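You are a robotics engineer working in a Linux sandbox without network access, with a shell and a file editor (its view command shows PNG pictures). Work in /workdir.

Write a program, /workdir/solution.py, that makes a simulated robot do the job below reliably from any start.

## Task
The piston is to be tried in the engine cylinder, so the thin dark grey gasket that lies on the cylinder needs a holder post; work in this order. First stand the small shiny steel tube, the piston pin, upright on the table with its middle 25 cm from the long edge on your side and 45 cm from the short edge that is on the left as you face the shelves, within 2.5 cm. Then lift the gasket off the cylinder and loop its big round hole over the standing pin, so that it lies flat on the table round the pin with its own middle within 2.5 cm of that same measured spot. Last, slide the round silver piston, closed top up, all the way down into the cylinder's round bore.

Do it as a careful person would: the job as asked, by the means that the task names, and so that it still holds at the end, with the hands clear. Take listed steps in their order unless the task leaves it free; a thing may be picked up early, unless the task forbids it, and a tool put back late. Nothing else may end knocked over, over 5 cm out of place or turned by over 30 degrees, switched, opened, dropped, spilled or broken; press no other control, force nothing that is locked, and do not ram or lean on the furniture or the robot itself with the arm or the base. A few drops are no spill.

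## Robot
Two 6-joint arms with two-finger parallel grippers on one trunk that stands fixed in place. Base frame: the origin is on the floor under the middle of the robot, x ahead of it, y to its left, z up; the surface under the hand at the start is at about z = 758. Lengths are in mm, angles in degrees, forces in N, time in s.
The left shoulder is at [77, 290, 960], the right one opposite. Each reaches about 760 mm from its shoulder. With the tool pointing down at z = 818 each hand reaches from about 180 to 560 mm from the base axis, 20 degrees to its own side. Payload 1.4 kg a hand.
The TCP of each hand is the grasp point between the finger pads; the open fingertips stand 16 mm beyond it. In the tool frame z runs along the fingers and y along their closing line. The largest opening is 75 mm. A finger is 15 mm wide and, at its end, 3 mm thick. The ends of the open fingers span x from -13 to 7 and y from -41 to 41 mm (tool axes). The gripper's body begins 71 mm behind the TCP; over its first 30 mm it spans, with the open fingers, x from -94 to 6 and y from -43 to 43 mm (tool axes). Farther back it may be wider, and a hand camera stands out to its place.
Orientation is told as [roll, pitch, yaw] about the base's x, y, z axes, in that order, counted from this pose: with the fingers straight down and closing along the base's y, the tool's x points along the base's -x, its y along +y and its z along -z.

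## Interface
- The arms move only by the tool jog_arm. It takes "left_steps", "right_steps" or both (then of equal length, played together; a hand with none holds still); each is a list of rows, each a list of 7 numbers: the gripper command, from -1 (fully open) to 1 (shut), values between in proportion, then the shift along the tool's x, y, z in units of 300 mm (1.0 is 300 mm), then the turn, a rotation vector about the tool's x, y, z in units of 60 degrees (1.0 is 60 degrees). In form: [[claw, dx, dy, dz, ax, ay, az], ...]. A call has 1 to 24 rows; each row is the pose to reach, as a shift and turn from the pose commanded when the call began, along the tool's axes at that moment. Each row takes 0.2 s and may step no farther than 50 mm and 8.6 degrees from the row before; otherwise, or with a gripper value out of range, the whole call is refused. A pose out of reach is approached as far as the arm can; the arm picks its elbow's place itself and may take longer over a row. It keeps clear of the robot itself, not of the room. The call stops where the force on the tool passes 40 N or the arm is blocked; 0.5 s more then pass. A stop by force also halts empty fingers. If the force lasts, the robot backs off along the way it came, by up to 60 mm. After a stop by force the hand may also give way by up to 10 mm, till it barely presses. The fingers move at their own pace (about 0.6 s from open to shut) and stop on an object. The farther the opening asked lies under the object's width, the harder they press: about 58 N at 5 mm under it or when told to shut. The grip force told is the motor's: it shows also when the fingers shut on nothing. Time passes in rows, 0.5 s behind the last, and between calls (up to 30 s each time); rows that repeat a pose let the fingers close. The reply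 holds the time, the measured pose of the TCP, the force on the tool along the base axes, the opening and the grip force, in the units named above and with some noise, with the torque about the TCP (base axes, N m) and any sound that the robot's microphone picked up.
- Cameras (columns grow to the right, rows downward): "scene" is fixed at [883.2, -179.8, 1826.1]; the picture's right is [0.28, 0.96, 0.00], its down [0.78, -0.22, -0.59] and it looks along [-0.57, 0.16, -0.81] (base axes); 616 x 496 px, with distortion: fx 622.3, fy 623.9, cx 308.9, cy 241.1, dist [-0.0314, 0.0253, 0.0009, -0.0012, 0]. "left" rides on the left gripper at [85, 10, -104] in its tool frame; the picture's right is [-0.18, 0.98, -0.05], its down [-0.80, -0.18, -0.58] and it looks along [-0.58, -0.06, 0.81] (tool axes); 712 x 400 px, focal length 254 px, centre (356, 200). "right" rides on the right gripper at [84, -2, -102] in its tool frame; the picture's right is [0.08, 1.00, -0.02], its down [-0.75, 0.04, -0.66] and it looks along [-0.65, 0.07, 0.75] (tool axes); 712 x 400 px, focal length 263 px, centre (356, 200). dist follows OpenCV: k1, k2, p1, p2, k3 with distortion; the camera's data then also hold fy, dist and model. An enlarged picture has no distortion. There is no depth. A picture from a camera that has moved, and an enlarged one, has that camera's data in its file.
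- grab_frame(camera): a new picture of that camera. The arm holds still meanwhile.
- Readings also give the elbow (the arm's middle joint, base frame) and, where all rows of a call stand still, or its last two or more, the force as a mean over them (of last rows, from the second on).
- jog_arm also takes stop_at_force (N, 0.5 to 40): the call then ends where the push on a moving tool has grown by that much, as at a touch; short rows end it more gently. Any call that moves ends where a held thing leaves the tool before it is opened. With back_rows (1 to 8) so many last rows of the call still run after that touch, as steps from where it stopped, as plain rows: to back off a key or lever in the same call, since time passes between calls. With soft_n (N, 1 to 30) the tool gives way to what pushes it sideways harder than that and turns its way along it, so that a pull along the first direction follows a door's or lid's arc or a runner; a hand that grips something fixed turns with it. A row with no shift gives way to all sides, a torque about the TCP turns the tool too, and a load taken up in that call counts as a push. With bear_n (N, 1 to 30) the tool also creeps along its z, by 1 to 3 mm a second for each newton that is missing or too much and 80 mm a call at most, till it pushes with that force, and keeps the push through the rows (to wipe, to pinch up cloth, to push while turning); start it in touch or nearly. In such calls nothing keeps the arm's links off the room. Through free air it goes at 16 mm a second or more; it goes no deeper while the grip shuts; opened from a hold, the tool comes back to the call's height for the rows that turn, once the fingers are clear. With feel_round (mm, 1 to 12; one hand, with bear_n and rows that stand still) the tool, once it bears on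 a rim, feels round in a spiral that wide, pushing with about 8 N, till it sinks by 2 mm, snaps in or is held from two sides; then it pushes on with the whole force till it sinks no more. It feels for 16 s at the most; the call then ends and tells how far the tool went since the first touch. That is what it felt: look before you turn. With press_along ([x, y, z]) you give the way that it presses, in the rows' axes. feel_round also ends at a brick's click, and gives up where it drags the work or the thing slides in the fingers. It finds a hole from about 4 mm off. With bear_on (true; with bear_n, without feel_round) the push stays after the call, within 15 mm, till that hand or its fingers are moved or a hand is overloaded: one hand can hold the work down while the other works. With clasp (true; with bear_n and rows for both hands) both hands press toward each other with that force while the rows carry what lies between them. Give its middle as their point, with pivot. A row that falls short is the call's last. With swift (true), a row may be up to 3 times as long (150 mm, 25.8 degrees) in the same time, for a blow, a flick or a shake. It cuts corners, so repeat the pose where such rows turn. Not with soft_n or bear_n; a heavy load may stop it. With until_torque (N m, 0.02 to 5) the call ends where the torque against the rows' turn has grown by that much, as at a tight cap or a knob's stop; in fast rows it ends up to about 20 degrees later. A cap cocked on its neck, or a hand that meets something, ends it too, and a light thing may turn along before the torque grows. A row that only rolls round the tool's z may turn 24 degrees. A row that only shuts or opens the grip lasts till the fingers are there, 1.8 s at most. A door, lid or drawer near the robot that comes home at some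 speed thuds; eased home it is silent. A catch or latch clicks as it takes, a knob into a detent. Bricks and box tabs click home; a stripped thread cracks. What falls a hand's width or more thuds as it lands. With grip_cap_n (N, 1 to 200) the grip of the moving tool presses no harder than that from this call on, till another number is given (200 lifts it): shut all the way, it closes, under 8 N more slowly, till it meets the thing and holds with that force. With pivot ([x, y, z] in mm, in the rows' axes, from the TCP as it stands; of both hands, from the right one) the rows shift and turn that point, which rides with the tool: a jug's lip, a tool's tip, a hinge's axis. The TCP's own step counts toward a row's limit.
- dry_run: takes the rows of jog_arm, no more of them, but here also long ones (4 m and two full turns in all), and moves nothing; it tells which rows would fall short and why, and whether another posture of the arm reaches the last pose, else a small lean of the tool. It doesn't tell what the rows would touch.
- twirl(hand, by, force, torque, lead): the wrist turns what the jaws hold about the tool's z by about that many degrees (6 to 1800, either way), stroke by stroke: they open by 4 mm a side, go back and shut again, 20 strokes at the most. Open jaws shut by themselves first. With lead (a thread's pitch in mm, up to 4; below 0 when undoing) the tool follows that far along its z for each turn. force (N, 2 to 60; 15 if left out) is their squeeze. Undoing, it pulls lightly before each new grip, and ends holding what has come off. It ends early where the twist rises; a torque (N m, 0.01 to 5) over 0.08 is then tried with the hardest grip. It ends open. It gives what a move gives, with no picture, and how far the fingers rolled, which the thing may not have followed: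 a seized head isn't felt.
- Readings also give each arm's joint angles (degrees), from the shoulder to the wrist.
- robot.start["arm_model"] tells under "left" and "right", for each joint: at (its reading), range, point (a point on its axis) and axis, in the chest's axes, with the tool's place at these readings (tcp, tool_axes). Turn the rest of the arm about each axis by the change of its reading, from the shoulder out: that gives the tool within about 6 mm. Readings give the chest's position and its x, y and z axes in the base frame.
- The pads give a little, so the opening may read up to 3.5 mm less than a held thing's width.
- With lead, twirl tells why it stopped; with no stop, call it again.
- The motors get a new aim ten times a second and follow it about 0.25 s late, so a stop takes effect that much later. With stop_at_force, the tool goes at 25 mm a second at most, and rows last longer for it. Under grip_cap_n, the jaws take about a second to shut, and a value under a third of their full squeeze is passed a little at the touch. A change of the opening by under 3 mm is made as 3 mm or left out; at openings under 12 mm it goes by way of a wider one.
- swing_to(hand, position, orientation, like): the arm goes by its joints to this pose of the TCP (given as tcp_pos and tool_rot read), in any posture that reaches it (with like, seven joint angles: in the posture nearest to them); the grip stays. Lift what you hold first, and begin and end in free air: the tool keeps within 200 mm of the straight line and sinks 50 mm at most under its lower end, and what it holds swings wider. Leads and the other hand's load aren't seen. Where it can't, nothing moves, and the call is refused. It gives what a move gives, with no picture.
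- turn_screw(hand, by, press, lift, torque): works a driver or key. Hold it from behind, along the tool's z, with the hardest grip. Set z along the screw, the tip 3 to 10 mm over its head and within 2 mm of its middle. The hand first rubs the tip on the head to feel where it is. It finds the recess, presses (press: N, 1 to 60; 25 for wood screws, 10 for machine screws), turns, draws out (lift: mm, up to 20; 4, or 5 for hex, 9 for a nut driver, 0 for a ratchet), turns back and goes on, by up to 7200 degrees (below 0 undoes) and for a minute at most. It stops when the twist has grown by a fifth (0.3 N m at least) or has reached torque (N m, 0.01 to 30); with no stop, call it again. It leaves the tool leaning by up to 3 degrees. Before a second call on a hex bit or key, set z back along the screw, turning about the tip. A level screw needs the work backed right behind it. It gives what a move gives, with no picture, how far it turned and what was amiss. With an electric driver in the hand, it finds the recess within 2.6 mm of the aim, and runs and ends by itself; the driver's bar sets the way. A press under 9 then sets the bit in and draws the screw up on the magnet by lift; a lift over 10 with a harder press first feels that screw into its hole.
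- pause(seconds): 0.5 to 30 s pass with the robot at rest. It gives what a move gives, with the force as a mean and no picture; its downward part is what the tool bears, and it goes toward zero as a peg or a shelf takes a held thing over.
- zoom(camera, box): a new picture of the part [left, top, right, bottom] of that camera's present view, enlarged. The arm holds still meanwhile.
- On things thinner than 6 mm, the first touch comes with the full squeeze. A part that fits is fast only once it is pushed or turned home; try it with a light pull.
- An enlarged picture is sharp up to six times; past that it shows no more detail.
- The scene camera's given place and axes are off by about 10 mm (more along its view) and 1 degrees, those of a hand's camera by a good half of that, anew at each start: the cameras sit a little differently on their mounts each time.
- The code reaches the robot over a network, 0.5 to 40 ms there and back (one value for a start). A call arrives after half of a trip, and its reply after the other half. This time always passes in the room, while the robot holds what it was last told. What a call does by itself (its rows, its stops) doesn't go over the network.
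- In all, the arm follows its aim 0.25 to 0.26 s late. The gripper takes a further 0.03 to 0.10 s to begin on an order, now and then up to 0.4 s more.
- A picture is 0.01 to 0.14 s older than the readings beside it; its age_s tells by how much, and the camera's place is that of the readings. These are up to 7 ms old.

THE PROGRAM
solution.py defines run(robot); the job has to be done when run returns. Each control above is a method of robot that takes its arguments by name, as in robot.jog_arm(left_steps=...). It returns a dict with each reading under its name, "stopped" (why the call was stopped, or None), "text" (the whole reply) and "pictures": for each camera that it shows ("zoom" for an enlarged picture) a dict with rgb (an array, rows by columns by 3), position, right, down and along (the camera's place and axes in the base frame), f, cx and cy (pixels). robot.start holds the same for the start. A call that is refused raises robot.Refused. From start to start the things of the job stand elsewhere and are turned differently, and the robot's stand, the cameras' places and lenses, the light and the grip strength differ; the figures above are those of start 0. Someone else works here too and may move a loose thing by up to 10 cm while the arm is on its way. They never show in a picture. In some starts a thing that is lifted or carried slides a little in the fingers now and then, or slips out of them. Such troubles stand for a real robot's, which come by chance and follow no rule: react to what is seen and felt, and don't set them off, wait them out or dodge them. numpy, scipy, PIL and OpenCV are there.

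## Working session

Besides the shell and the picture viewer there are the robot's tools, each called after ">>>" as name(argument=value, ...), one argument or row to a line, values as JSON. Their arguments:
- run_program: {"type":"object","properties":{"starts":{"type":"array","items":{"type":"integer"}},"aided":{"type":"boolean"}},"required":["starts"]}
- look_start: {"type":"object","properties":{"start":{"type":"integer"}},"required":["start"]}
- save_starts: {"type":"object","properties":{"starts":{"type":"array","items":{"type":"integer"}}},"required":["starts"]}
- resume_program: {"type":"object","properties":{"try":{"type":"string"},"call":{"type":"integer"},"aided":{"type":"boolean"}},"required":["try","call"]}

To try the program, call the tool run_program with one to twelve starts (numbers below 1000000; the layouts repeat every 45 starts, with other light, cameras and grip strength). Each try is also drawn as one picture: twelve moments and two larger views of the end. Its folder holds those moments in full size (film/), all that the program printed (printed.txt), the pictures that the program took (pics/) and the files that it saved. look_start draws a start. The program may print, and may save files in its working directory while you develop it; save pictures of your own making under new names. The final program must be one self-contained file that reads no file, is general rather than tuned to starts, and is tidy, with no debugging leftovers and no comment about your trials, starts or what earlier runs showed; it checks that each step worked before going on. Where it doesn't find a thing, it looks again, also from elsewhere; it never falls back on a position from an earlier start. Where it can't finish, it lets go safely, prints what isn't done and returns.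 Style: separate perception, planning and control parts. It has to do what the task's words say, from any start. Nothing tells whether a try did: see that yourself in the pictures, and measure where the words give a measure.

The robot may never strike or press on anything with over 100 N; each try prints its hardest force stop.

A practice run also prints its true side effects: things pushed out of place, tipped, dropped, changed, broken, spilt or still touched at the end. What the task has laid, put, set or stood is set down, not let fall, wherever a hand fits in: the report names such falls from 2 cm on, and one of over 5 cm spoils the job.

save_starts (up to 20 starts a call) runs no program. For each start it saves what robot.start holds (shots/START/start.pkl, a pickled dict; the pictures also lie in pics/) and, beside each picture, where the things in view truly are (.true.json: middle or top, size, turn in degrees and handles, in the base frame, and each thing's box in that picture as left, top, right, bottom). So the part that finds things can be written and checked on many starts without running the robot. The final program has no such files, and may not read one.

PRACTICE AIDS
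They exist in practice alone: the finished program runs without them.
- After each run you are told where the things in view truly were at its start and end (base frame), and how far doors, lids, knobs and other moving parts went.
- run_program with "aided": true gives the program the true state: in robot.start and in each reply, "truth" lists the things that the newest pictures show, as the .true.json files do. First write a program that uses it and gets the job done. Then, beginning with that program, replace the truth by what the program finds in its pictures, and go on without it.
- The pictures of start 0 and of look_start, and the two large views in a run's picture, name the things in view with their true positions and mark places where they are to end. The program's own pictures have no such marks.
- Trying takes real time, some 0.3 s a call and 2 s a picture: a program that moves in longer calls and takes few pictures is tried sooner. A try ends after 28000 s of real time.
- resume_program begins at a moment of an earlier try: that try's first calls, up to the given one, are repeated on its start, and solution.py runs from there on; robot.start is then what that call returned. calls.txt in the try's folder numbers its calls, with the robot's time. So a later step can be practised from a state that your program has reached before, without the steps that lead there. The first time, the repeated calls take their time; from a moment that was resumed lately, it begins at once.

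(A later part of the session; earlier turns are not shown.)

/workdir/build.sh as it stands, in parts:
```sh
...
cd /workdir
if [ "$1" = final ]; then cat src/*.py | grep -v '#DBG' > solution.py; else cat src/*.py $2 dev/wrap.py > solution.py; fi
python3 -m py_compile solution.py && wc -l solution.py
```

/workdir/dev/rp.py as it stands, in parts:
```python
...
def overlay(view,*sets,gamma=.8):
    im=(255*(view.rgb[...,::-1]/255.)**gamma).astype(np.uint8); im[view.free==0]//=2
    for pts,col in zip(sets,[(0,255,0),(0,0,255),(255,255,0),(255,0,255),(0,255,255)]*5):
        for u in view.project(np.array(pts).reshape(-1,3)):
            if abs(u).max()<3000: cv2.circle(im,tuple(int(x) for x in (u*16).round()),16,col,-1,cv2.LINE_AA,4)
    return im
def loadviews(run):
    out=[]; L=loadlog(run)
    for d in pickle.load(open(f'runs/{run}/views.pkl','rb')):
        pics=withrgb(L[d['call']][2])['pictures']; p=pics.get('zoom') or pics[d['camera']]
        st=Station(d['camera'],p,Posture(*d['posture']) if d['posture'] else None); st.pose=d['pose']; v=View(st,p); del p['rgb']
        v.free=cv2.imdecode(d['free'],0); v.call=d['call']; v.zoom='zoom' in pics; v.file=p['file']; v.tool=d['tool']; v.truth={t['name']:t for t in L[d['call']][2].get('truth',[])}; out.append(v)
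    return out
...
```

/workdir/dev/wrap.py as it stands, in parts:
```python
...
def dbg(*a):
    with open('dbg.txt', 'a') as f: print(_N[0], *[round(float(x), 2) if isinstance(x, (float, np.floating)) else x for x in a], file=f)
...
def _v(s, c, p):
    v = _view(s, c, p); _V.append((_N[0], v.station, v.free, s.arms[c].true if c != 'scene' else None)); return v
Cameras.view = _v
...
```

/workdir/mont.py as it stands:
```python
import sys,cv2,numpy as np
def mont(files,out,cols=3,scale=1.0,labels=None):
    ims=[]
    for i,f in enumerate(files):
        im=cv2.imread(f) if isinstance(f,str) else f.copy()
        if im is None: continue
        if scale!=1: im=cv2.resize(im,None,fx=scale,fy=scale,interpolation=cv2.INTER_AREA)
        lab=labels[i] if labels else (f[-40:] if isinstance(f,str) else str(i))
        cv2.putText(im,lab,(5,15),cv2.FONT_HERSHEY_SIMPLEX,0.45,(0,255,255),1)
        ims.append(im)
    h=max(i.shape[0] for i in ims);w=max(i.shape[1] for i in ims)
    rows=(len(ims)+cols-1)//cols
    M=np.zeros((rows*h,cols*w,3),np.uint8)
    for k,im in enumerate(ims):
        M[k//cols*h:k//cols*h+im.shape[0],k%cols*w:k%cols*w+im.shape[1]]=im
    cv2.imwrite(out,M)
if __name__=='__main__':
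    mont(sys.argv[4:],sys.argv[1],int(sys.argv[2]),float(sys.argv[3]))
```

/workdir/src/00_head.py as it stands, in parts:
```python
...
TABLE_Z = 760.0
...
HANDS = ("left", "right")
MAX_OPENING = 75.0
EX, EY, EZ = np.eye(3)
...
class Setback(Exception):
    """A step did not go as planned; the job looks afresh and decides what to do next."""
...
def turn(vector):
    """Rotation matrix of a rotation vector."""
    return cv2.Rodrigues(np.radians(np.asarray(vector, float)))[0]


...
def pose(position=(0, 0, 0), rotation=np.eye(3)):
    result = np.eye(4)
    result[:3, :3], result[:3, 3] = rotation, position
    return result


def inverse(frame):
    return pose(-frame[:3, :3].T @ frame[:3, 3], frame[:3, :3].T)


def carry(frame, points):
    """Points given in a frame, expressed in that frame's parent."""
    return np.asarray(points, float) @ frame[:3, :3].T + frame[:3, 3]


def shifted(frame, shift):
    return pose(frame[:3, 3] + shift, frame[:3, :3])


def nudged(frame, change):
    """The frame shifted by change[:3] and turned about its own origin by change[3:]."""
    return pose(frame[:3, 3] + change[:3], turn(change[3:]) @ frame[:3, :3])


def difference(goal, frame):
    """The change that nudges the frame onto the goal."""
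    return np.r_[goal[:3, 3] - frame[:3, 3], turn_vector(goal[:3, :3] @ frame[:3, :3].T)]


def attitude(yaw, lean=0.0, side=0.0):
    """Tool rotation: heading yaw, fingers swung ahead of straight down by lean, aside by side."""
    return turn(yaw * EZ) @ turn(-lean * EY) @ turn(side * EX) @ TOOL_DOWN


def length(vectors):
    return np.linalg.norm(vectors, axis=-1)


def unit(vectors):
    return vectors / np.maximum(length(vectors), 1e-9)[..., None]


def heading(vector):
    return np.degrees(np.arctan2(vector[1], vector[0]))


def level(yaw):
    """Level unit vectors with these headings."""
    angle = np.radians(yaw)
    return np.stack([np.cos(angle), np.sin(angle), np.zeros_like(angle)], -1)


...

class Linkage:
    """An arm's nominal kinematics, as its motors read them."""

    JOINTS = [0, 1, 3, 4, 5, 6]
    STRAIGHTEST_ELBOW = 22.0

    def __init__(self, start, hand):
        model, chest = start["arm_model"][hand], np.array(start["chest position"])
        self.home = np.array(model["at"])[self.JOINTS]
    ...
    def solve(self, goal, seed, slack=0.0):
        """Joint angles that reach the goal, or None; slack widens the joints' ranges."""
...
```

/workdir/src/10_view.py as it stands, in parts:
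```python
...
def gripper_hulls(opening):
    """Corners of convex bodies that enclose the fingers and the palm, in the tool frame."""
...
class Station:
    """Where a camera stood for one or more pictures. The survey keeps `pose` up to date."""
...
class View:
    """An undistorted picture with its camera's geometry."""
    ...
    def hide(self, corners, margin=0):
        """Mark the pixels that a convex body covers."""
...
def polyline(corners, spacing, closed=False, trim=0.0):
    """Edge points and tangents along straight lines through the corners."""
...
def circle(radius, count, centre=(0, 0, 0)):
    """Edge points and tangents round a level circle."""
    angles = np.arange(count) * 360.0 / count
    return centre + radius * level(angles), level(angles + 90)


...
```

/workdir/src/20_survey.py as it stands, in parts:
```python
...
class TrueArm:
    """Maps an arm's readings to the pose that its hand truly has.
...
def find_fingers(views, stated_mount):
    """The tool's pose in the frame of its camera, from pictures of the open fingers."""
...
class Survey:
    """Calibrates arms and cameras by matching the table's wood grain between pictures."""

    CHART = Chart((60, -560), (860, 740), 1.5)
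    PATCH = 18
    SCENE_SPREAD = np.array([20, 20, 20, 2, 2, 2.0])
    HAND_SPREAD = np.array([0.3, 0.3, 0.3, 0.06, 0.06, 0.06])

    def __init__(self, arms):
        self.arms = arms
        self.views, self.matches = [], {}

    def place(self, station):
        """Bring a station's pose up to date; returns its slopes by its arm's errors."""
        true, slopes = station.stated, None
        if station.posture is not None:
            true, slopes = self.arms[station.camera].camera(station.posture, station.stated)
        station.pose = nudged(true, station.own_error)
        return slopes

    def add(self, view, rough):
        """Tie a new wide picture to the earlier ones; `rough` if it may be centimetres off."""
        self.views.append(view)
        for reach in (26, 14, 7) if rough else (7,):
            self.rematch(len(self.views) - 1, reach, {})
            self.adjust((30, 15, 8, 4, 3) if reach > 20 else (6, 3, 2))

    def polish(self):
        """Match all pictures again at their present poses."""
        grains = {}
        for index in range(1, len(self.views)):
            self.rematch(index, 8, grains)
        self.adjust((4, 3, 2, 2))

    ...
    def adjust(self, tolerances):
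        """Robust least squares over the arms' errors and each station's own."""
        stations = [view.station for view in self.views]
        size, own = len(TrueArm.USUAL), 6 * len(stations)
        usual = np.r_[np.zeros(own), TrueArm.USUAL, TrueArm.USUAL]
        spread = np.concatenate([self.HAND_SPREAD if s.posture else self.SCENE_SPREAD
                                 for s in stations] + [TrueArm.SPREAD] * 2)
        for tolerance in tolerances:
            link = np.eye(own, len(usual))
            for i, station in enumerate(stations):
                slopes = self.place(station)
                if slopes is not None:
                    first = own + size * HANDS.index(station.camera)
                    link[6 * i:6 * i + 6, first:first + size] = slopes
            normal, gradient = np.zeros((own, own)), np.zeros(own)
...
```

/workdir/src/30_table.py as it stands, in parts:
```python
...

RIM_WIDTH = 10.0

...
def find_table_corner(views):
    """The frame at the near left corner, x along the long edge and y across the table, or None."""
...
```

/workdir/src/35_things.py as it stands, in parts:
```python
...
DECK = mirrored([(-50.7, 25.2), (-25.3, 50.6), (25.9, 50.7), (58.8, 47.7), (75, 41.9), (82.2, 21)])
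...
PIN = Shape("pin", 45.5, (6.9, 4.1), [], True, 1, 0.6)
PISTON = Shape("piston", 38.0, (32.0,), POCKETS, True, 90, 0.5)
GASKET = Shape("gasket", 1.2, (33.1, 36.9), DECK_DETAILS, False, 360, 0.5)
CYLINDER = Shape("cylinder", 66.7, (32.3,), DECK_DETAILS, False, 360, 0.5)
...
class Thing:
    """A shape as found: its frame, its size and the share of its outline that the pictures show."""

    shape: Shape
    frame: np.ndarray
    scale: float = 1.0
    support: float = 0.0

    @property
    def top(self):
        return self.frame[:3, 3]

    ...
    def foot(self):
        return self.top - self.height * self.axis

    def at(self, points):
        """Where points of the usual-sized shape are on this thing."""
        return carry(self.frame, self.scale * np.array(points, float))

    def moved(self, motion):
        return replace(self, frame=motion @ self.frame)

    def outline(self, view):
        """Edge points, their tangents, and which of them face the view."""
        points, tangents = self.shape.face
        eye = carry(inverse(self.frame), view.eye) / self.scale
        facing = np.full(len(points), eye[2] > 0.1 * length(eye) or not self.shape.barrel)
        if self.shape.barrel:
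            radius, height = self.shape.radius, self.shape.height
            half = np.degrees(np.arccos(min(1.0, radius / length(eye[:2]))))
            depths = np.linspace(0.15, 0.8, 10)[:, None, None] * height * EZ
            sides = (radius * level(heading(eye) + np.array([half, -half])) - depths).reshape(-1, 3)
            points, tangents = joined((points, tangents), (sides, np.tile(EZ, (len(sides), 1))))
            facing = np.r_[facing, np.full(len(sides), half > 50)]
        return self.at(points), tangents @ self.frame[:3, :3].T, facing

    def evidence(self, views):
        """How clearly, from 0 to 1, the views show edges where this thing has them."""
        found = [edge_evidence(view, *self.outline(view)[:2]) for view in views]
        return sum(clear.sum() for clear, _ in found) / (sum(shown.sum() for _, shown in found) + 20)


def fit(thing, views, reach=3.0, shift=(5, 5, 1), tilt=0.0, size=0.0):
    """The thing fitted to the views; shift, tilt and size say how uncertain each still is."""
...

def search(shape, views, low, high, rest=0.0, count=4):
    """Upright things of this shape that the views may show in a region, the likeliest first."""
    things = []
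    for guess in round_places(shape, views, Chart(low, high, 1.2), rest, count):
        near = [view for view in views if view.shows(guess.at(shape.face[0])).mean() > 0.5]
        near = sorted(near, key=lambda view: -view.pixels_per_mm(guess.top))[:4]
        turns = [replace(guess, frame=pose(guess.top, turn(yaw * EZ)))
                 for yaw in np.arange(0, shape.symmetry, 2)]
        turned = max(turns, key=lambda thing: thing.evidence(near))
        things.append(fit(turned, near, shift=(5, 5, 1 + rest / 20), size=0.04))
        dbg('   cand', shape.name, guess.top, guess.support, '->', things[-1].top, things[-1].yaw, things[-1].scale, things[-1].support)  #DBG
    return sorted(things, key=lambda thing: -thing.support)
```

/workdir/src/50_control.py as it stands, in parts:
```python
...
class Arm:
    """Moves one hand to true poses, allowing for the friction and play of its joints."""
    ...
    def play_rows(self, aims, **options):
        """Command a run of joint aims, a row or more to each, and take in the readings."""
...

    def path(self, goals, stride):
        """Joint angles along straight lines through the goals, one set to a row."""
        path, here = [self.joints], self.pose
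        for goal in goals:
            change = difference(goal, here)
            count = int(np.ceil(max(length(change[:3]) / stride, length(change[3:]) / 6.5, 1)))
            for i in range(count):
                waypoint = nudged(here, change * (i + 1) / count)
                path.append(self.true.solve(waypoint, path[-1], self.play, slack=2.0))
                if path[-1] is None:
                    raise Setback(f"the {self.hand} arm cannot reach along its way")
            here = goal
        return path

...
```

```bash
cd /workdir && cat > dev/t.py <<'E'
exec(open('/workdir/dev/rp.py').read())
ims=[]
lo,hi=(-120,-400,830),(120,400,890)
C=np.array(list(itertools.product(*zip(lo,hi)))); P=np.vstack([np.linspace(a,b,40) for a in C for b in C if (a!=b).sum()==1])
for k in (2,11,24,27,12,29):
    v=[v for v in loadviews(f'009_start{k}') if v.station.camera=='scene'][0]; v.station.pose=v.station.stated
    ims.append(overlay(v,P,gamma=.6))
mont(ims,'v/a.png',3)
E
python3 dev/t.py
```

```text
(no output)
```

View /workdir/v/a.png

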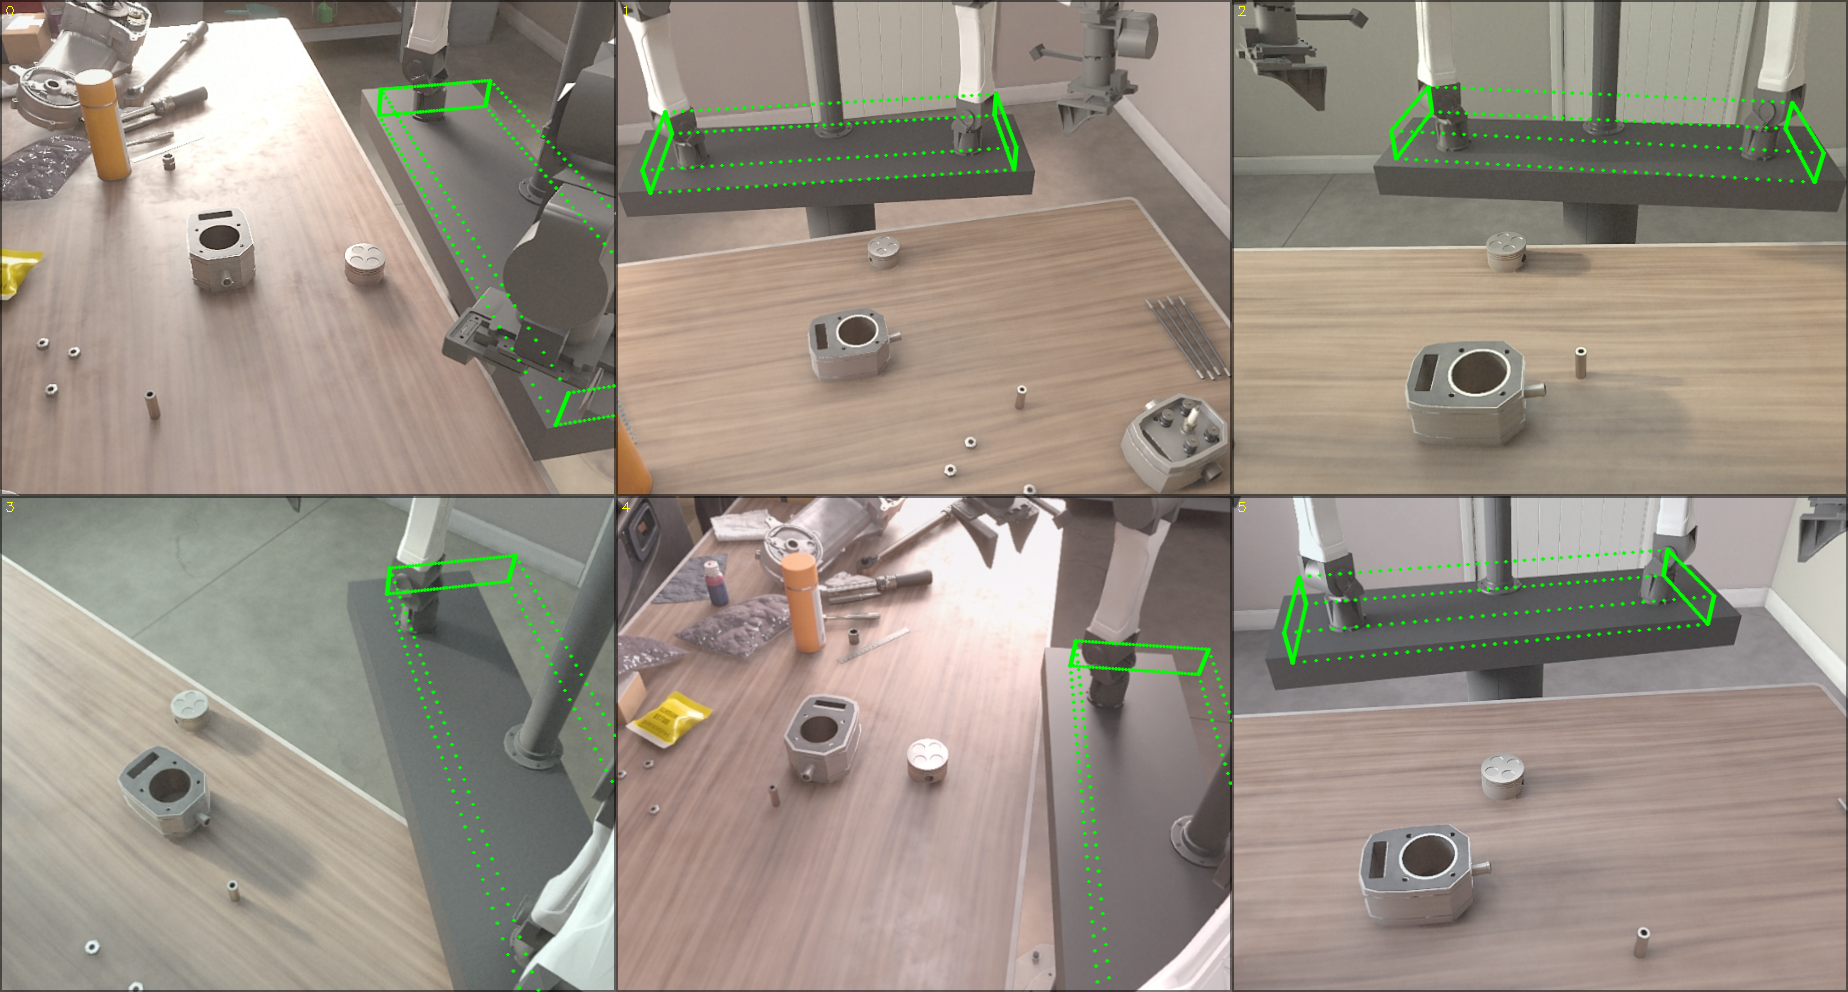

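```bash
cd /workdir && cp -r src src_old1 && python3 - <<'E'
s=open('src/30_table.py').read()
s=s.replace("RIM_WIDTH = 10.0","EDGE_BEYOND_WOOD = 2.0").replace("RIM_WIDTH","EDGE_BEYOND_WOOD")
open('src/30_table.py','w').write(s)

s=open('src/20_survey.py').read()
s=s.replace('''    SCENE_SPREAD = np.array([20, 20, 20, 2, 2, 2.0])
    HAND_SPREAD = np.array([0.3, 0.3, 0.3, 0.06, 0.06, 0.06])''','''    OWN_SPREAD = np.array([0.3, 0.3, 0.3, 0.06, 0.06, 0.06])''')
s=s.replace('''        true, slopes = station.stated, None
        if station.posture is not None:
            true, slopes = self.arms[station.camera].camera(station.posture, station.stated)
''','''        true, slopes = self.arms[station.camera].camera(station.posture, station.stated)
''')
s=s.replace('''np.concatenate([self.HAND_SPREAD if s.posture else self.SCENE_SPREAD
                                 for s in stations] + [TrueArm.SPREAD] * 2)''','''np.concatenate([self.OWN_SPREAD] * len(stations) + [TrueArm.SPREAD] * 2)''')
open('src/20_survey.py','w').write(s)

s=open('src/35_things.py').read()
s=s.replace('''        turns = [replace(guess, frame=pose(guess.top, turn(yaw * EZ)))
                 for yaw in np.arange(0, shape.symmetry, 2)]
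        turned = max(turns, key=lambda thing: thing.evidence(near))
        things.append(fit(turned, near, shift=(5, 5, 1 + rest / 20), size=0.04))
''','''        sizes = np.arange(0.93, 1.08, 0.035) if rest else [guess.scale]
        turned = max((best_turn(replace(guess, scale=size), near) for size in sizes),
                     key=lambda thing: thing.evidence(near))
        things.append(fit(turned, near, shift=(5, 5, 1 + rest / 20), size=0.04))
''')
s=s.replace('''def search(shape''','''def best_turn(thing, views):
    turns = [replace(thing, frame=thing.frame @ pose(rotation=turn(yaw * EZ)))
             for yaw in np.arange(0, thing.shape.symmetry, 2)]
    return max(turns, key=lambda turned: turned.evidence(views))


def search(shape''')
s=s.replace('''    def outline(self, view):''','''    def distance(self, points):
        """How far the points are from a simple body that encloses this thing."""
        local = carry(inverse(self.frame), points) / self.scale
        radius, height = self.shape.radius, self.shape.height
        if self.shape.barrel:
            flat = np.stack([length(local[..., :2]), local[..., 2]], -1)
            return self.scale * box_distance(flat, (-radius, -height), (radius, 0))
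        gap = box_distance(local, (-52, -52, -height), (83, 52, 0))
        if self.shape is CYLINDER:
            gap = np.minimum(gap, box_distance(local, (-75, -11, -height), (-50, 11, -15)))
        return self.scale * gap

    @property
    def skin(self):
        """Points round the top and the foot."""
        rim = circle(self.shape.radius, 12) if self.shape.barrel else polyline(DECK, 15, True)
        return self.at(np.vstack([rim[0], rim[0] - self.shape.height * EZ]))

    def outline(self, view):''')
open('src/35_things.py','w').write(s)

s=open('src/00_head.py').read()
s=s.replace('''class Linkage:''','''def box_distance(points, low, high):
    """Distance of points from an upright box; negative inside."""
    beyond = np.maximum(low - points, points - high)
    return length(np.maximum(beyond, 0)) + np.minimum(beyond.max(-1), 0)


class Linkage:''')
open('src/00_head.py','w').write(s)

s=open('src/50_control.py').read()
s=s[:s.index('    def path(self')]+'''    def line(self, start, seed, goal, stride=35.0):
        """Joint angles along a straight line, one set to a row; None if it leaves the reach."""
        change, path = difference(goal, start), [seed]
        count = int(np.ceil(max(length(change[:3]) / stride, length(change[3:]) / 6.5, 1)))
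        for i in range(count):
            waypoint = nudged(start, change * (i + 1) / count)
            path.append(self.true.solve(waypoint, path[-1], self.play, slack=2.0))
            if path[-1] is None:
                return None
        return path[1:]

    def follow(self, path, keep_lead=False, rest=1):
        """Go through the joint angles. Each aim leads its joint by the lag that friction causes.

        With keep_lead the aims also keep their present lead beyond that, be it from a load or
        from a push.
        """
        strain, aims = self.strain, []
        lead = self.aim - self.joints - strain if keep_lead else self.droop
        for before, joints in zip([self.joints] + path, path):
            share = np.clip(np.abs(joints - before) / 0.15, 0, 1) ** 2
            strain = strain + share * (0.85 * self.FRICTION_LAG * np.sign(joints - before) - strain)
            aims.append(joints + lead + strain)
        self.play_rows(aims + aims[-1:] * rest)

    def move(self, goal, stride=20.0, keep_lead=False):
        path = self.line(self.pose, self.joints, goal, stride)
        if path is None:
            raise Setback(f"the {self.hand} arm cannot reach along its way")
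        self.follow(path, keep_lead)

    def settle(self, goal, within=0.7, tries=6):
        """Correct the pose till the readings put the tool at the goal."""
        for _ in range(tries):
            error = difference(goal, self.pose)
            dbg('     err', error)  #DBG
            if length(error * [1, 1, 0.7, 1, 1, 0.5]) < within:
                break
            self.move(goal, 5.0, keep_lead=True)

    def feel_to(self, goal, step=2.0, press=3.0):
        """Creep along a line to the goal. True if something holds the tool back by `press` mm."""
        way, shortfall = unit(goal[:3, 3] - self.position), 0.0
        way = -EZ if way[2] < -0.7 else way
        for _ in range(60):
            left = (goal[:3, 3] - self.position) @ way
            if left < 0.5 or shortfall > press:
                break
            next_left = max(left - step, 0)
            self.move(shifted(goal, -next_left * way), 3.0, keep_lead=True)
            behind = (goal[:3, 3] - self.position) @ way - next_left
            shortfall = shortfall + behind if behind > 0.5 * (left - next_left) else 0.0
            dbg('     feel', left, behind, shortfall)  #DBG
        return shortfall > press

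    def set_opening(self, opening, squeeze=200.0):
        self.asked_opening = float(np.clip(opening, 0, MAX_OPENING))
        self.play_rows([self.aim] * 3, grip_cap_n=squeeze)


class Cameras:
    """Takes pictures with the hands' cameras and gives them their true poses."""

    def __init__(self, robot, arms):
        self.robot = robot
        self.survey = Survey({arm.hand: arm.true for arm in arms})

    def view(self, arm, picture):
        station = Station(arm.hand, picture, arm.posture)
        self.survey.place(station)
        view = View(station, picture)
        for hull in gripper_hulls(arm.opening):
            view.hide(carry(station.pose @ arm.true.tool_in_camera, hull), 3)
        return view

    def look(self, arm):
        return self.view(arm, self.robot.grab_frame(camera=arm.hand)["pictures"][arm.hand])

    def close_up(self, arm, points, margin=12.0):
        """An enlarged picture of the points, as far as they are in view."""
        wide = self.robot.start["pictures"][arm.hand]
        size = np.array(wide["rgb"].shape[1::-1])
        local = carry(inverse(arm.true.camera(arm.posture)[0]), points)
        depth = np.maximum(local[:, 2:], 20) / wide["f"]
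        low = ((local[:, :2] - margin) / depth).min(0) + (wide["cx"], wide["cy"])
        high = ((local[:, :2] + margin) / depth).max(0) + (wide["cx"], wide["cy"])
        half = size / 2 * np.clip(((high - low) / size).max(), 1 / 5, 1)
        middle = np.clip((low + high) / 2, half, size - half)
        box = np.r_[middle - half, middle + half].round().astype(int).tolist()
        return self.view(arm, self.robot.zoom(camera=arm.hand, box=box)["pictures"]["zoom"])


'''
open('src/50_control.py','w').write(s)
s=open('dev/wrap.py').read()
s=s.replace("s.arms[c].true if c != 'scene' else None","c.true")
open('dev/wrap.py','w').write(s)
E
cat > src/40_plan.py <<'E'
# ======================================================================================
# Planning
# ======================================================================================

PLATFORM = (-150, -440, 0), (145, 440, TABLE_Z + 85)
PAD_END = np.array([1.0, 0.0, 15.0])
IN_SIGHT = np.array([20.0, 0.0, 100.0])
LEANS = (0, 10, 20, 25, 30, 35, 40, 45, 50, 54, 57, 60)
SWINGS = (0, 15, -15, 30, -30, 45, -45, 60, -60, 80, -80)


def tool_at(tool_point, place, rotation):
    """The tool pose with this rotation that has a point of the tool at a place."""
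    return pose(place - rotation @ tool_point, rotation)


def hand_balls(arm, opening, load=None):
    """Balls (x, y, z, radius) in the tool frame that enclose the hand and what it holds."""
    hulls = gripper_hulls(opening)
    edges = [np.linspace(a, b, 4) for hull in hulls for a, b in itertools.combinations(hull, 2)]
    points = np.unique(np.vstack(edges + ([load.skin] if load else [])).round(1), axis=0)
    camera = inverse(arm.true.tool_in_camera)[:3, 3]
    stalk = np.linspace(np.r_[camera, 9], (-44, 0, -160, 9), 8)
    wrist = [(*camera, 19), (-44, 0, -140, 45), (-44, 0, -210, 55), (-115, 0, -190, 45)]
    return np.vstack([np.c_[points, np.zeros(len(points))], stalk, wrist])


def clearance(tool, balls, obstacles, table=True):
    """The least gap between the hand's balls and the obstacles, the platform and the table."""
    centres = carry(tool, balls[:, :3])
    gaps = [thing.distance(centres) for thing in obstacles] + [box_distance(centres, *PLATFORM)]
    return (np.min(gaps + [centres[:, 2] - TABLE_Z] * table, 0) - balls[:, 3]).min()


def bearing(arm, place):
    return heading(place - arm.linkage.points[0])


def reach(arm, tool):
    """Joint angles for a tool pose, with room to spare in every joint, or None."""
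    return arm.true.solve(tool, arm.linkage.home)


def attitudes(arm, place, leans=LEANS, swings=SWINGS):
    """Headings and leans for working at a place, the most comfortable first."""
    pairs = sorted(itertools.product(swings, leans), key=lambda p: abs(p[0]) / 3 + abs(p[1]))
    return [(bearing(arm, place) + swing, lean) for swing, lean in pairs]


def nearest_first(arms, *places):
    return sorted(arms, key=lambda arm: length((places - arm.linkage.points[0])[:, :2]).max())


def workable(arm, tool, opening, obstacles, load=None, rise=40.0):
    """Whether the hand can come down on this pose from `rise` above it and touch nothing."""
    balls = hand_balls(arm, opening, load)
    return (clearance(tool, balls, obstacles, table=False) > 7
            and clearance(tool, balls[balls[:, 3] > 0], []) > 3
            and all(reach(arm, shifted(tool, up * EZ)) is not None for up in (rise, 0)))


def viewpoint(arm, place, obstacles, swing=0.0):
    """A tool pose from which the hand's camera sees a place from close by, or None."""
    for back, lean in itertools.product((0, 40, 90, 160), LEANS[:9]):
        for share in (1.0, 0.5):
            yaw = bearing(arm, place) + share * swing
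            tool = tool_at(IN_SIGHT, place - back * level(yaw) + back / 2 * EZ, attitude(yaw, lean))
            if (clearance(tool, hand_balls(arm, arm.opening), obstacles) > 25
                    and reach(arm, tool) is not None):
                return tool
    return None


def route(arm, goal, obstacles, load=None, gap=15.0):
    """Joint angles that lead up, across and down to the goal, no higher than need be."""
    start, balls = arm.pose, hand_balls(arm, arm.opening, load)
    stride = 14.0 if load else 25.0
    for z in min(start[2, 3], goal[2, 3]) + np.arange(0, 260, 20):
        first, last = (shifted(end, max(z - end[2, 3], 0) * EZ) for end in (start, goal))
        if min(clearance(end, balls, obstacles) for end in (first, last)) < gap:
            continue
        up, over = arm.line(start, arm.joints, first, stride), reach(arm, last)
        down = None if over is None else arm.line(last, over, goal, stride)
        if up is None or down is None:
            continue
        count = int(np.abs(over - up[-1]).max() * 8 / stride) + 2
        for across in (arm.line(first, up[-1], last, stride), list(np.linspace(up[-1], over, count))):
            if across and all(clearance(arm.true.tool(q), balls, obstacles) > gap - 1 for q in across):
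                return up + across + down
    raise Setback(f"the {arm.hand} arm finds no free way")


def barrel_grip(thing, depth, yaw, lean):
    """The tool pose that grips an upright round thing down to `depth` under its top."""
    return tool_at(PAD_END, thing.top - depth * EZ, attitude(yaw, lean))


def pin_depth(lean):
    """How far down the pin is gripped: less deep where the camera would come near the table."""
    return float(np.interp(lean, (40, 60), (26, 8)))


def plan_transfer(arms, thing, target, depth, opening, obstacles, rise):
    """An arm, a lean, and the headings at which it takes an upright thing and sets it on target."""
    for lean in LEANS:
        for arm in nearest_first(arms, thing.top, target.top):
            yaws = []
            for end in (thing, target):
                free = (yaw for yaw, _ in attitudes(arm, end.top, [lean]) if workable(
                    arm, barrel_grip(end, depth(lean), yaw, lean), opening, obstacles, rise=rise))
                yaws.append(next(free, None))
                if yaws[-1] is None:
                    break
            else:
                return arm, lean, *yaws
    raise Setback(f"no arm can move the {thing.shape.name}")


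E
cat > dev/e7.py <<'E'
TOUR = {"left": [(330, 250, 980, 0, 0, 0), (400, 400, 1000, 35, 5, 0), (380, 420, 980, 85, 0, 0), (400, 230, 960, 55, 5, -15), (560, 250, 930, 10, 25, 0),
                 (600, 100, 940, -25, 40, 0), (450, 80, 930, -10, 10, -15), (360, 40, 940, -80, 5, 0), (330, 120, 920, -30, -10, 0)],
        "right": [(330, -180, 980, 0, 0, 0), (330, -80, 920, -15, -8, 0), (400, -20, 940, 20, 5, 15), (380, -100, 970, 85, 0, 0), (450, -70, 940, 70, 15, -10),
                  (580, -80, 940, 25, 35, 0), (500, -180, 930, 5, 15, -10)]}
PARK = {"left": pose((230, 480, 1020), attitude(45, 10)), "right": pose((230, -480, 1020), attitude(-45, 10))}
REGION = (120, -360), (860, 420)
class Job:
    def __init__(self, robot):
        self.robot = robot
        self.arms = [Arm(robot, h) for h in HANDS]; self.cameras = Cameras(robot, self.arms); self.things = {}
        for arm in self.arms:
            p = robot.start["pictures"][arm.hand]
            arm.true.tool_in_camera = find_fingers([View(Station(arm.hand, p), p)], arm.true.stated_mount)
    def others(self, *shapes): return [t for s, t in self.things.items() if s not in shapes]
    def go(self, arm, goal, load=None):
        for other in self.arms:
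            if other is not arm and length(other.position - PARK[other.hand][:3, 3]) > 60:
                other.follow(route(other, PARK[other.hand], self.others()))
        arm.follow(route(arm, goal, self.others(load and load.shape), load), rest=2)
    def tour(self):
        views = []
        for arm in self.arms:
            for x, y, z, *a in TOUR[arm.hand]:
                for k in range(8):
                    goal = nudged(pose((x, y, z), attitude(*a)), np.r_[0, 0, 0, 4 * k * level(bearing(arm, np.array((x, y, z))) - 90)])
                    if reach(arm, goal) is not None: break
                self.go(arm, goal)
                views.append(self.cameras.look(arm)); self.cameras.survey.add(views[-1], True)
        self.cameras.survey.polish()
        return views
    def survey(self):
        views = self.tour()
        self.corner = find_table_corner(views); self.spot = carry(self.corner, (450, 250, 0))
        for shape, rest in ((PIN, 0), (PISTON, 0), (GASKET, CYLINDER.height)):
            self.things[shape] = search(shape, views, *REGION, rest)[0]
        g = self.things[GASKET]
        self.things[CYLINDER] = Thing(CYLINDER, shifted(g.frame, -g.height * EZ), (g.foot[2] - TABLE_Z) / CYLINDER.height)
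    def inspect(self, arm, shape):
        thing, views = self.things[shape], []
        for swing in (35, -35):
            self.go(arm, viewpoint(arm, thing.skin.mean(0) + thing.height / 2 * EZ, self.others(), swing))
            self.cameras.survey.add(self.cameras.look(arm), False)
            views.append(self.cameras.close_up(arm, thing.skin))
            views[-1].station = self.cameras.survey.views[-1].station
        self.things[shape] = t = fit(thing, views, shift=(5, 5, 2), size=0.04)
        dbg('INSPECT', shape.name, t.top, t.top - thing.top, t.yaw, t.scale, t.support)
        return t
    def refit(self, arm, thing, **kw):
        t = fit(thing, [self.cameras.close_up(arm, thing.skin)], **kw)
        dbg('REFIT', t.shape.name, t.top, t.top - thing.top, t.axis, t.yaw, t.support)
        return t
    def pin(self):
        pin = self.things[PIN]
        pin = self.inspect(nearest_first(self.arms, pin.top, self.spot)[0], PIN)
        target = replace(pin, frame=pose(self.spot + pin.height * EZ))
        arm, lean, yaw, yaw2 = plan_transfer(self.arms, pin, target, pin_depth, 45, self.others(PIN), 50)
        dbg('PLAN', arm.hand, lean, yaw, yaw2); d = pin_depth(lean)
        arm.set_opening(45)
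        self.go(arm, shifted(barrel_grip(pin, d, yaw, lean), (d + 20) * EZ))
        pin = self.refit(arm, pin)
        grip = barrel_grip(pin, d, yaw, lean); arm.move(grip, 10); arm.settle(grip)
        arm.set_opening(0, 30)
        load = pin.moved(inverse(arm.pose))
        arm.move(shifted(arm.pose, 20 * EZ), 5)
        self.refit(arm, load.moved(arm.pose), tilt=3, shift=(3, 3, 3))
        put = barrel_grip(target, d, yaw2, lean)
        self.go(arm, shifted(put, 15 * EZ), load)
        self.refit(arm, load.moved(arm.pose), tilt=3, shift=(3, 3, 3))
        arm.settle(shifted(put, 6 * EZ)); arm.feel_to(shifted(put, -6 * EZ), 1.5, 2)
        arm.set_opening(40); arm.move(shifted(arm.pose, (d + 20) * EZ), 8)
        self.things[PIN] = self.refit(arm, target)
    def gasket(self):
        g = self.things[GASKET]; arm = self.arms[1]
        g = self.inspect(arm, GASKET)
        web = lambda g, depth, lean: tool_at(PAD_END, g.at((43, 0, 0)) - depth * EZ, attitude(g.yaw + 90, lean))
        yaw2 = bearing(arm, self.spot) - 90
        target = replace(g, frame=pose(self.things[PIN].top * [1, 1, 0] + (TABLE_Z + 1.2) * EZ - 4 * level(yaw2), turn(yaw2 * EZ)))
        lean = next(l for l in LEANS if workable(arm, web(g, 5, l), 30, self.others(GASKET, CYLINDER)) and workable(arm, web(target, -5, l), 30, self.others(GASKET, PIN), rise=80))
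        dbg('PLAN', lean)
        arm.set_opening(0)
        self.go(arm, web(g, -20, lean)); g = self.refit(arm, g)
        arm.move(web(g, -7, lean)); arm.settle(web(g, -7, lean)); arm.feel_to(web(g, 12, lean), 1.5, 5)
        for k in range(4):
            arm.move(shifted(arm.pose, -10 * g.frame[:3, 0]), 3, keep_lead=True); self.cameras.look(arm)
        arm.move(shifted(arm.pose, 25 * EZ), 8)
        g = self.things[GASKET] = self.refit(arm, replace(g, frame=shifted(g.frame, -38 * g.frame[:3, 0])), reach=8)
        if g.support < 0.4: return
        arm.set_opening(31)
        arm.move(web(g, -6, lean)); arm.settle(web(g, -6, lean)); arm.feel_to(web(g, 5, lean), 3, 2)
        arm.set_opening(0, 15)
        load = g.moved(inverse(arm.pose))
        arm.move(shifted(arm.pose, 20 * EZ), 4)
        self.refit(arm, load.moved(arm.pose), tilt=3, shift=(3, 3, 3))
        self.go(arm, shifted(web(target, 5, lean), 70 * EZ), load)
        self.refit(arm, load.moved(arm.pose), tilt=3, shift=(3, 3, 3))
        arm.settle(shifted(web(target, 5, lean), 60 * EZ)); arm.move(web(target, -8, lean), 6, keep_lead=True); arm.feel_to(web(target, 6, lean), 1.5, 1.5)
        self.cameras.look(arm)
        arm.set_opening(27); arm.move(shifted(arm.pose, 60 * EZ), 6)
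        self.things[GASKET] = self.refit(arm, target, reach=6)
        self.inspect(arm, CYLINDER)
def run(robot):
    job = Job(robot); job.survey(); job.pin(); job.gasket()
E
./build.sh dev dev/e7.py
```

```text
1309 solution.py
```

>>> run_program(
  starts=[0,17],
  aided=true,
)

```text
start 0: the program ran to its end; ended at 157 s after 95 calls; force stops 0; side effects: none; picture: runs/014_start0/film.png
truly, at the start (base frame, mm): wrist pin middle [491.0, 84.0, 782.0], turned 175.0 degrees; folding table top top [580.0, -342.0, 758.0], turned -92.0 degrees; steel head gasket middle [354.0, -162.0, 825.0], turned -92.0 degrees; piston middle [257.0, -20.0, 776.0], turned -75.0 degrees; cylinder bore top [355.0, -147.0, 758.0], turned -104.0 degrees; engine cylinder middle [354.0, -150.0, 791.0], turned -92.0 degrees; head nut middle [587.0, 10.0, 762.0], turned 36.0 degrees; head nut middle [630.0, -42.0, 762.0], turned -28.0 degrees; short socket middle [522.0, -466.0, 771.0], turned -119.0 degrees; can lid middle [615.0, -467.0, 940.0], turned -17.0 degrees; head nut middle [623.0, 18.0, 762.0], turned -30.0 degrees; parts cleaner can middle [615.0, -467.0, 847.0], turned -17.0 degrees; spark plug middle [663.0, 301.0, 833.0], turned -102.0 degrees; steel rule middle [519.0, -522.0, 759.0], turned 180.0 degrees; cylinder head middle [659.0, 285.0, 791.0], turned -102.0 degrees; head nut middle [677.0, 16.0, 762.0], turned -128.0 degrees
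truly, at the end (base frame, mm): wrist pin middle [390.0, 127.0, 782.0], turned 116.0 degrees; folding table top top [580.0, -342.0, 758.0], turned -92.0 degrees; steel head gasket middle [361.0, -138.0, 825.0], turned -93.0 degrees; piston middle [257.0, -20.0, 776.0], turned -75.0 degrees; engine cylinder middle [354.0, -150.0, 791.0], turned -92.0 degrees; head nut middle [587.0, 10.0, 762.0], turned 36.0 degrees; head nut middle [630.0, -42.0, 762.0], turned -28.0 degrees; head nut middle [623.0, 18.0, 762.0], turned -30.0 degrees; short socket middle [522.0, -466.0, 771.0], turned -119.0 degrees; head nut middle [677.0, 16.0, 762.0], turned -128.0 degrees; parts cleaner can middle [615.0, -467.0, 847.0], turned -17.0 degrees; can lid middle [615.0, -467.0, 940.0], turned -17.0 degrees; steel rule middle [519.0, -522.0, 759.0], turned 180.0 degrees; cylinder stud middle [556.0, 451.0, 761.0], turned -89.0 degrees; cylinder stud middle [558.0, 491.0, 761.0], turned -93.0 degrees; cylinder stud middle [563.0, 471.0, 761.0], turned -91.0 degrees
truly, parts that move: small torque wrench setting grip turns from 0 (shut) to 270 (open) degrees: 0 at the start, 0 to 0 on the way, 0 at the end

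start 17: the program ran to its end; ended at 157 s after 95 calls; force stops 0; side effects: none; picture: runs/014_start17/film.png
truly, at the start (base frame, mm): wrist pin middle [612.0, 130.0, 788.0], turned -179.0 degrees; folding table top top [666.0, -313.0, 766.0], turned -90.0 degrees; steel head gasket middle [583.0, -143.0, 839.0], turned -90.0 degrees; piston middle [371.0, -154.0, 787.0], turned 113.0 degrees; cylinder bore top [583.0, -127.0, 766.0], turned -102.0 degrees; engine cylinder middle [583.0, -131.0, 802.0], turned -90.0 degrees; cylinder stud middle [614.0, 479.0, 770.0], turned -87.0 degrees; cylinder stud middle [615.0, 519.0, 770.0], turned -91.0 degrees; cylinder stud middle [620.0, 498.0, 770.0], turned -89.0 degrees; cylinder stud middle [621.0, 538.0, 770.0], turned -93.0 degrees
truly, at the end (base frame, mm):
```

```bash
cd /workdir && awk '$1>=34' runs/014_start0/dbg.txt | grep -v cand | sed 's/lead \[[^]]*\]//; s/  */ /g' | cut -c1-150
```

```text
34 table -93.5 400.0 775.0
35 r 83.2 [ 229.72 -480.12 1018.57] F [-1.5 1.5 -2.3] w 75.0 0.1 
36 l 88.5 [498.59 77.39 912.43] F [ 2.7 -1.3 1.6] w 75.0 0.0 
39 l 92.5 [486.84 86.91 906.13] F [ 2.1 -0.7 -0.3] w 75.0 0.1 
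41 INSPECT pin [494.63 74.88 808.59] [-0.18 0.18 0.08] 0.05 1.08 0.95
41 PLAN left 0 32.62 -28.4
42 l 94.3 [486.84 86.76 906.17] F [ 2.9 -1.5 -1.1] w 45.0 0.1 
43 l 98.7 [495.52 75.13 845.68] F [-7.5 2.7 -0.5] w 45.0 0.0 
44 REFIT pin [496.65 76.87 808.27] [ 2.02 1.99 -0.32] [0. 0. 1.] 0.07 0.92
45 l 100.5 [497. 76.58 797.71] F [-2.8 0.9 0.5] w 45.0 0.1 
45 err [ 0.5 0.84 -0.44 -0.02 -0.08 0.01]
46 l 101.4 [497.3 77.28 797.56] F [-4.2 0.4 0.1] w 45.0 0.0 
46 err [ 0.19 0.13 -0.29 -0.03 -0.09 -0.16]
47 l 103.7 [497.49 77.33 797.67] F [-3.9 0.8 0. ] w 13.5 28.0 
48 l 105.2 [495.22 78.17 811.79] F [ 1.5 -0.7 -2.3] w 13.5 27.7 
49 TRUTH {'st pin': ([488.0, 87.0, 795.0], 178.0, 1)}
49 REFIT pin [493.83 76.98 821.31] [-0.69 -0.67 -1.09] [0.04 0.02 1. ] 0.05 0.88
50 l 109.0 [397.48 119.5 813.79] F [-0.4 0.6 1.7] w 13.5 28.3 
51 TRUTH {'st pin': ([391.0, 129.0, 798.0], 117.0, 1)}
51 REFIT pin [396.03 120.55 823.31] [-0.57 0.51 -1.07] [ 0.03 -0.01 1. ] -60.85 0.94
51 err [-1.38 -1.19 -9.71 0.05 0.36 -0.22]
52 l 110.2 [395.98 119.01 802.85] F [ 0.8 -0.2 0.9] w 13.5 27.9 
52 err [ 0.11 -0.7 1.23 -0.13 0.03 -0.02]
53 l 111.1 [396.25 118.35 803.39] F [1. 0.1 0.7] w 13.5 28.1 
53 err [-0.16 -0.04 0.69 0.03 -0.03 0.29]
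54 l 112.0 [395.84 118. 801.89] F [0. 0.1 0.7] w 13.5 27.9 
54 feel 11.31 0.0 0.0
55 l 112.9 [394.82 118.87 799.52] F [-1.4 0.9 0.4] w 13.5 27.9 
55 feel 9.81 -0.87 0.0
56 l 113.9 [396.43 117.75 797.91] F [-0.7 1.1 1.1] w 13.5 27.6 
56 feel 7.44 -0.11 0.0
57 l 114.8 [396.57 117.88 797.87] F [-0.9 0.4 1.3] w 13.5 27.8 
57 feel 5.83 1.46 1.46
58 l 115.7 [396.46 117.94 797.81] F [-0.3 0.7 1.5] w 13.5 27.8 
58 feel 5.79 1.44 2.9
59 l 117.0 [396.39 117.96 797.76] F [-1.4 0.9 0.6] w 39.5 0.0 
60 l 119.0 [395.79 117.84 841.48] F [ 0.3 0.2 -2.5] w 39.5 0.0 
61 TRUTH {'st pin': ([390.0, 127.0, 782.0], 116.0, 0)}
61 REFIT pin [393.72 118.96 809.1 ] [-1.49 0.17 0.02] [0. 0. 1.] 0.01 1.0
62 l 123.8 [ 229.79 479.13 1018.71] F [-1.2 -2.7 -2.1] w 39.5 0.1 
63 r 128.6 [ 364.03 -156.12 927.86] F [-2.3 -2.9 -0.5] w 75.0 0.1 
66 r 132.5 [ 371.91 -173.5 926.32] F [ 2.9 0.8 -0.7] w 75.0 0.0 
68 INSPECT gasket [ 354.44 -153.68 828.1 ] [ 0.02 0.46 -0.23] -93.53 1.0 0.93
68 PLAN 20
69 r 134.5 [ 372.39 -173.4 926.84] F [3.2 1.6 0.4] w 0.0 42.0 
70 r 136.6 [ 347.85 -197.43 862.75] F [3.7 0. 0.1] w 0.0 42.2 
71 REFIT gasket [ 354.48 -154.15 827.24] [ 0.03 -0.47 -0.86] [0. 0. 1.] -93.85 0.89
72 r 137.6 [ 345.26 -197.63 846.6 ] F [-1.4 -0.9 0.6] w 0.0 42.0 
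72 err [ 2.15 0.94 2.08 0.03 -0.35 0.06]
73 r 138.5 [ 348.27 -196.3 849.92] F [-0.3 -1.7 -0.6] w 0.0 42.4 
73 err [-0.86 -0.38 -1.24 -0.03 0.01 0.01]
74 r 139.4 [ 348.23 -196.37 848.95] F [0.8 0.3 0.7] w 0.0 43.0 
74 err [-0.82 -0.31 -0.27 -0.05 0.15 -0.08]
75 r 140.4 [ 346.07 -197.3 847.38] F [ 0.8 -0.2 1.1] w 0.0 42.7 
75 err [ 1.34 0.62 1.29 0.11 -0.18 -0.05]
76 r 141.3 [ 348.34 -196.21 849.43] F [-1.5 -1.4 -1. ] w 0.0 42.5 
76 err [-0.92 -0.47 -0.75 -0.07 0.04 0.22]
77 r 142.2 [ 348.1 -196.51 848.43] F [2. 1.7 0.1] w 0.0 42.5 
77 err [-0.68 -0.17 0.24 0.1 0.24 0.02]
78 r 143.1 [ 346.1 -196.84 847.69] F [ 0.3 0.4 -0.3] w 0.0 42.3 
79 r 144.0 [ 347.62 -196.03 847.03] F [-2.3 -1.3 0.6] w 0.0 42.6 
79 feel 18.01 0.84 0.84
80 r 145.0 [ 348.28 -195.63 846.91] F [-0.5 0.5 2.5] w 0.0 42.8 
80 feel 17.36 1.38 2.22
81 r 145.9 [ 347.32 -196.07 845.37] F [ 0.8 -0.4 1.3] w 0.0 43.0 
81 feel 17.24 -0.05 0.0
82 r 146.8 [ 347.48 -196.38 845.05] F [-2. -0.2 1.6] w 0.0 42.7 
82 feel 15.69 1.18 1.18
83 r 147.7 [ 347.69 -196.67 844.7 ] F [0.5 1.7 4.1] w 0.0 42.3 
83 feel 15.37 1.16 2.33
84 r 148.6 [ 347.71 -196.66 844.67] F [0.4 1.1 4.7] w 0.0 42.6 
84 feel 15.02 1.47 3.8
85 r 149.6 [ 347.69 -196.82 844.39] F [ 2. -0.2 6.8] w 0.0 42.5 
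85 feel 14.99 1.22 5.02
86 r 151.1 [ 348.59 -189.98 844.86] F [-3.6 -2. 1.9] w 0.0 42.5 
87 TRUTH {'gasket': ([356.0, -158.0, 825.0], -93.0, 0)}
88 r 152.6 [ 350.93 -179.56 844.96] F [-4.1 -3. 1.4] w 0.0 42.7 
89 TRUTH {'gasket': ([358.0, -150.0, 825.0], -93.0, 0)}
90 r 154.2 [ 352.29 -168.93 844.94] F [-2.8 -3.5 0.8] w 0.0 42.5 
91 TRUTH {'gasket': ([360.0, -142.0, 825.0], -93.0, 0)}
92 r 155.7 [ 352.93 -159.11 844.9 ] F [-2.6 -3.5 0.8] w 0.0 42.7 
93 TRUTH {'gasket': ([361.0, -138.0, 825.0], -93.0, 0)}
94 r 157.2 [ 352.05 -159.7 868.89] F [ 1.1 -0.3 -2.9] w 0.0 42.4 
95 REFIT gasket [ 356.34 -117.76 828.51] [-0.69 -1.53 1.27] [0. 0. 1.] -93.13 0.18
95 real 239.76 cpu 29.26
```

```bash
cd /workdir && awk '$1>=34' runs/014_start17/dbg.txt | grep -v 'cand\|err\|feel' | sed 's/lead \[[^]]*\]//; s/  */ /g' | cut -c1-130 | grep -v '^[3-7][0-9] [lr] '; python3 mont.py v/a.png 2 1 $(ls runs/014_start0/pics/*.png | tail -6 | sed -n '1p;3p;6p') $(ls runs/014_start17/pics/*.png | tail -6| sed -n '1p;3p;6p')
```

```text
34 table -90.0 733.33 708.33
42 INSPECT pin [618.58 137.44 804.54] [ 0.06 -0.2 0.23] 0.04 1.0 0.98
42 PLAN left 25 -16.23 -19.73
45 REFIT pin [619.33 137.15 804.15] [ 0.76 -0.3 -0.4 ] [0. 0. 1.] 0.06 1.0
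55 TRUTH {'st pin': ([609.0, 130.0, 801.0], -179.0, 1)}
55 REFIT pin [617.66 136.27 817.59] [-0.23 -1.22 0.67] [ 0.02 -0. 1. ] 0.07 1.0
57 REFIT pin [469.7 153.45 828.05] [-0.61 -1.18 0.95] [ 0. -0. 1.] -3.19 1.0
66 REFIT pin [472.12 152.13 805.29] [ 4.34 -1.63 -0.07] [0. 0. 1.] 0.01 1.0
73 INSPECT gasket [ 591.08 -120.29 833.48] [-1.41 -0.79 0.62] -90.3 1.01 0.91
73 PLAN 35
76 REFIT gasket [ 589.89 -119.58 831.78] [-1.2 0.72 -1.7 ] [0. 0. 1.] -90.19 0.91
80 r 144.5 [ 582.32 -163.29 849.79] F [-0.7 0.6 1.9] w 0.0 40.3 
81 r 145.4 [ 582.56 -163.18 848.65] F [1.5 0.6 1.1] w 0.0 39.6 
82 r 146.3 [ 582.72 -163.11 848.54] F [1.3 0.5 3.1] w 0.0 40.5 
83 r 147.2 [ 583.06 -163.01 848.59] F [1.8 0.1 1.8] w 0.0 40.4 
84 r 148.2 [ 583.04 -162.95 848.25] F [-3.9 -1.5 1.1] w 0.0 40.1 
85 r 149.1 [ 582.97 -162.83 848.21] F [-2.7 -1. 1.4] w 0.0 39.8 
86 r 150.7 [ 582.88 -154.76 848.11] F [-10.4 -4.7 0. ] w 0.0 40.3 
88 r 152.3 [ 580.42 -144.77 846.5 ] F [-5.9 -3.3 -0.9] w 0.0 40.2 
90 r 153.8 [ 582.69 -134.09 846.76] F [-5.1 -2. 0.5] w 0.0 40.5 
92 r 155.4 [ 582.16 -124.92 846.18] F [-5.2 -3.2 0. ] w 0.0 39.9 
94 r 156.9 [ 582.19 -124.62 866.78] F [ 0.2 -0.9 -2.5] w 0.0 40.4 
95 REFIT gasket [590.73 -86.39 832.22] [ 0.72 -4.82 0.45] [0. 0. 1.] -93.62 0.27
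95 real 236.03 cpu 28.68
```

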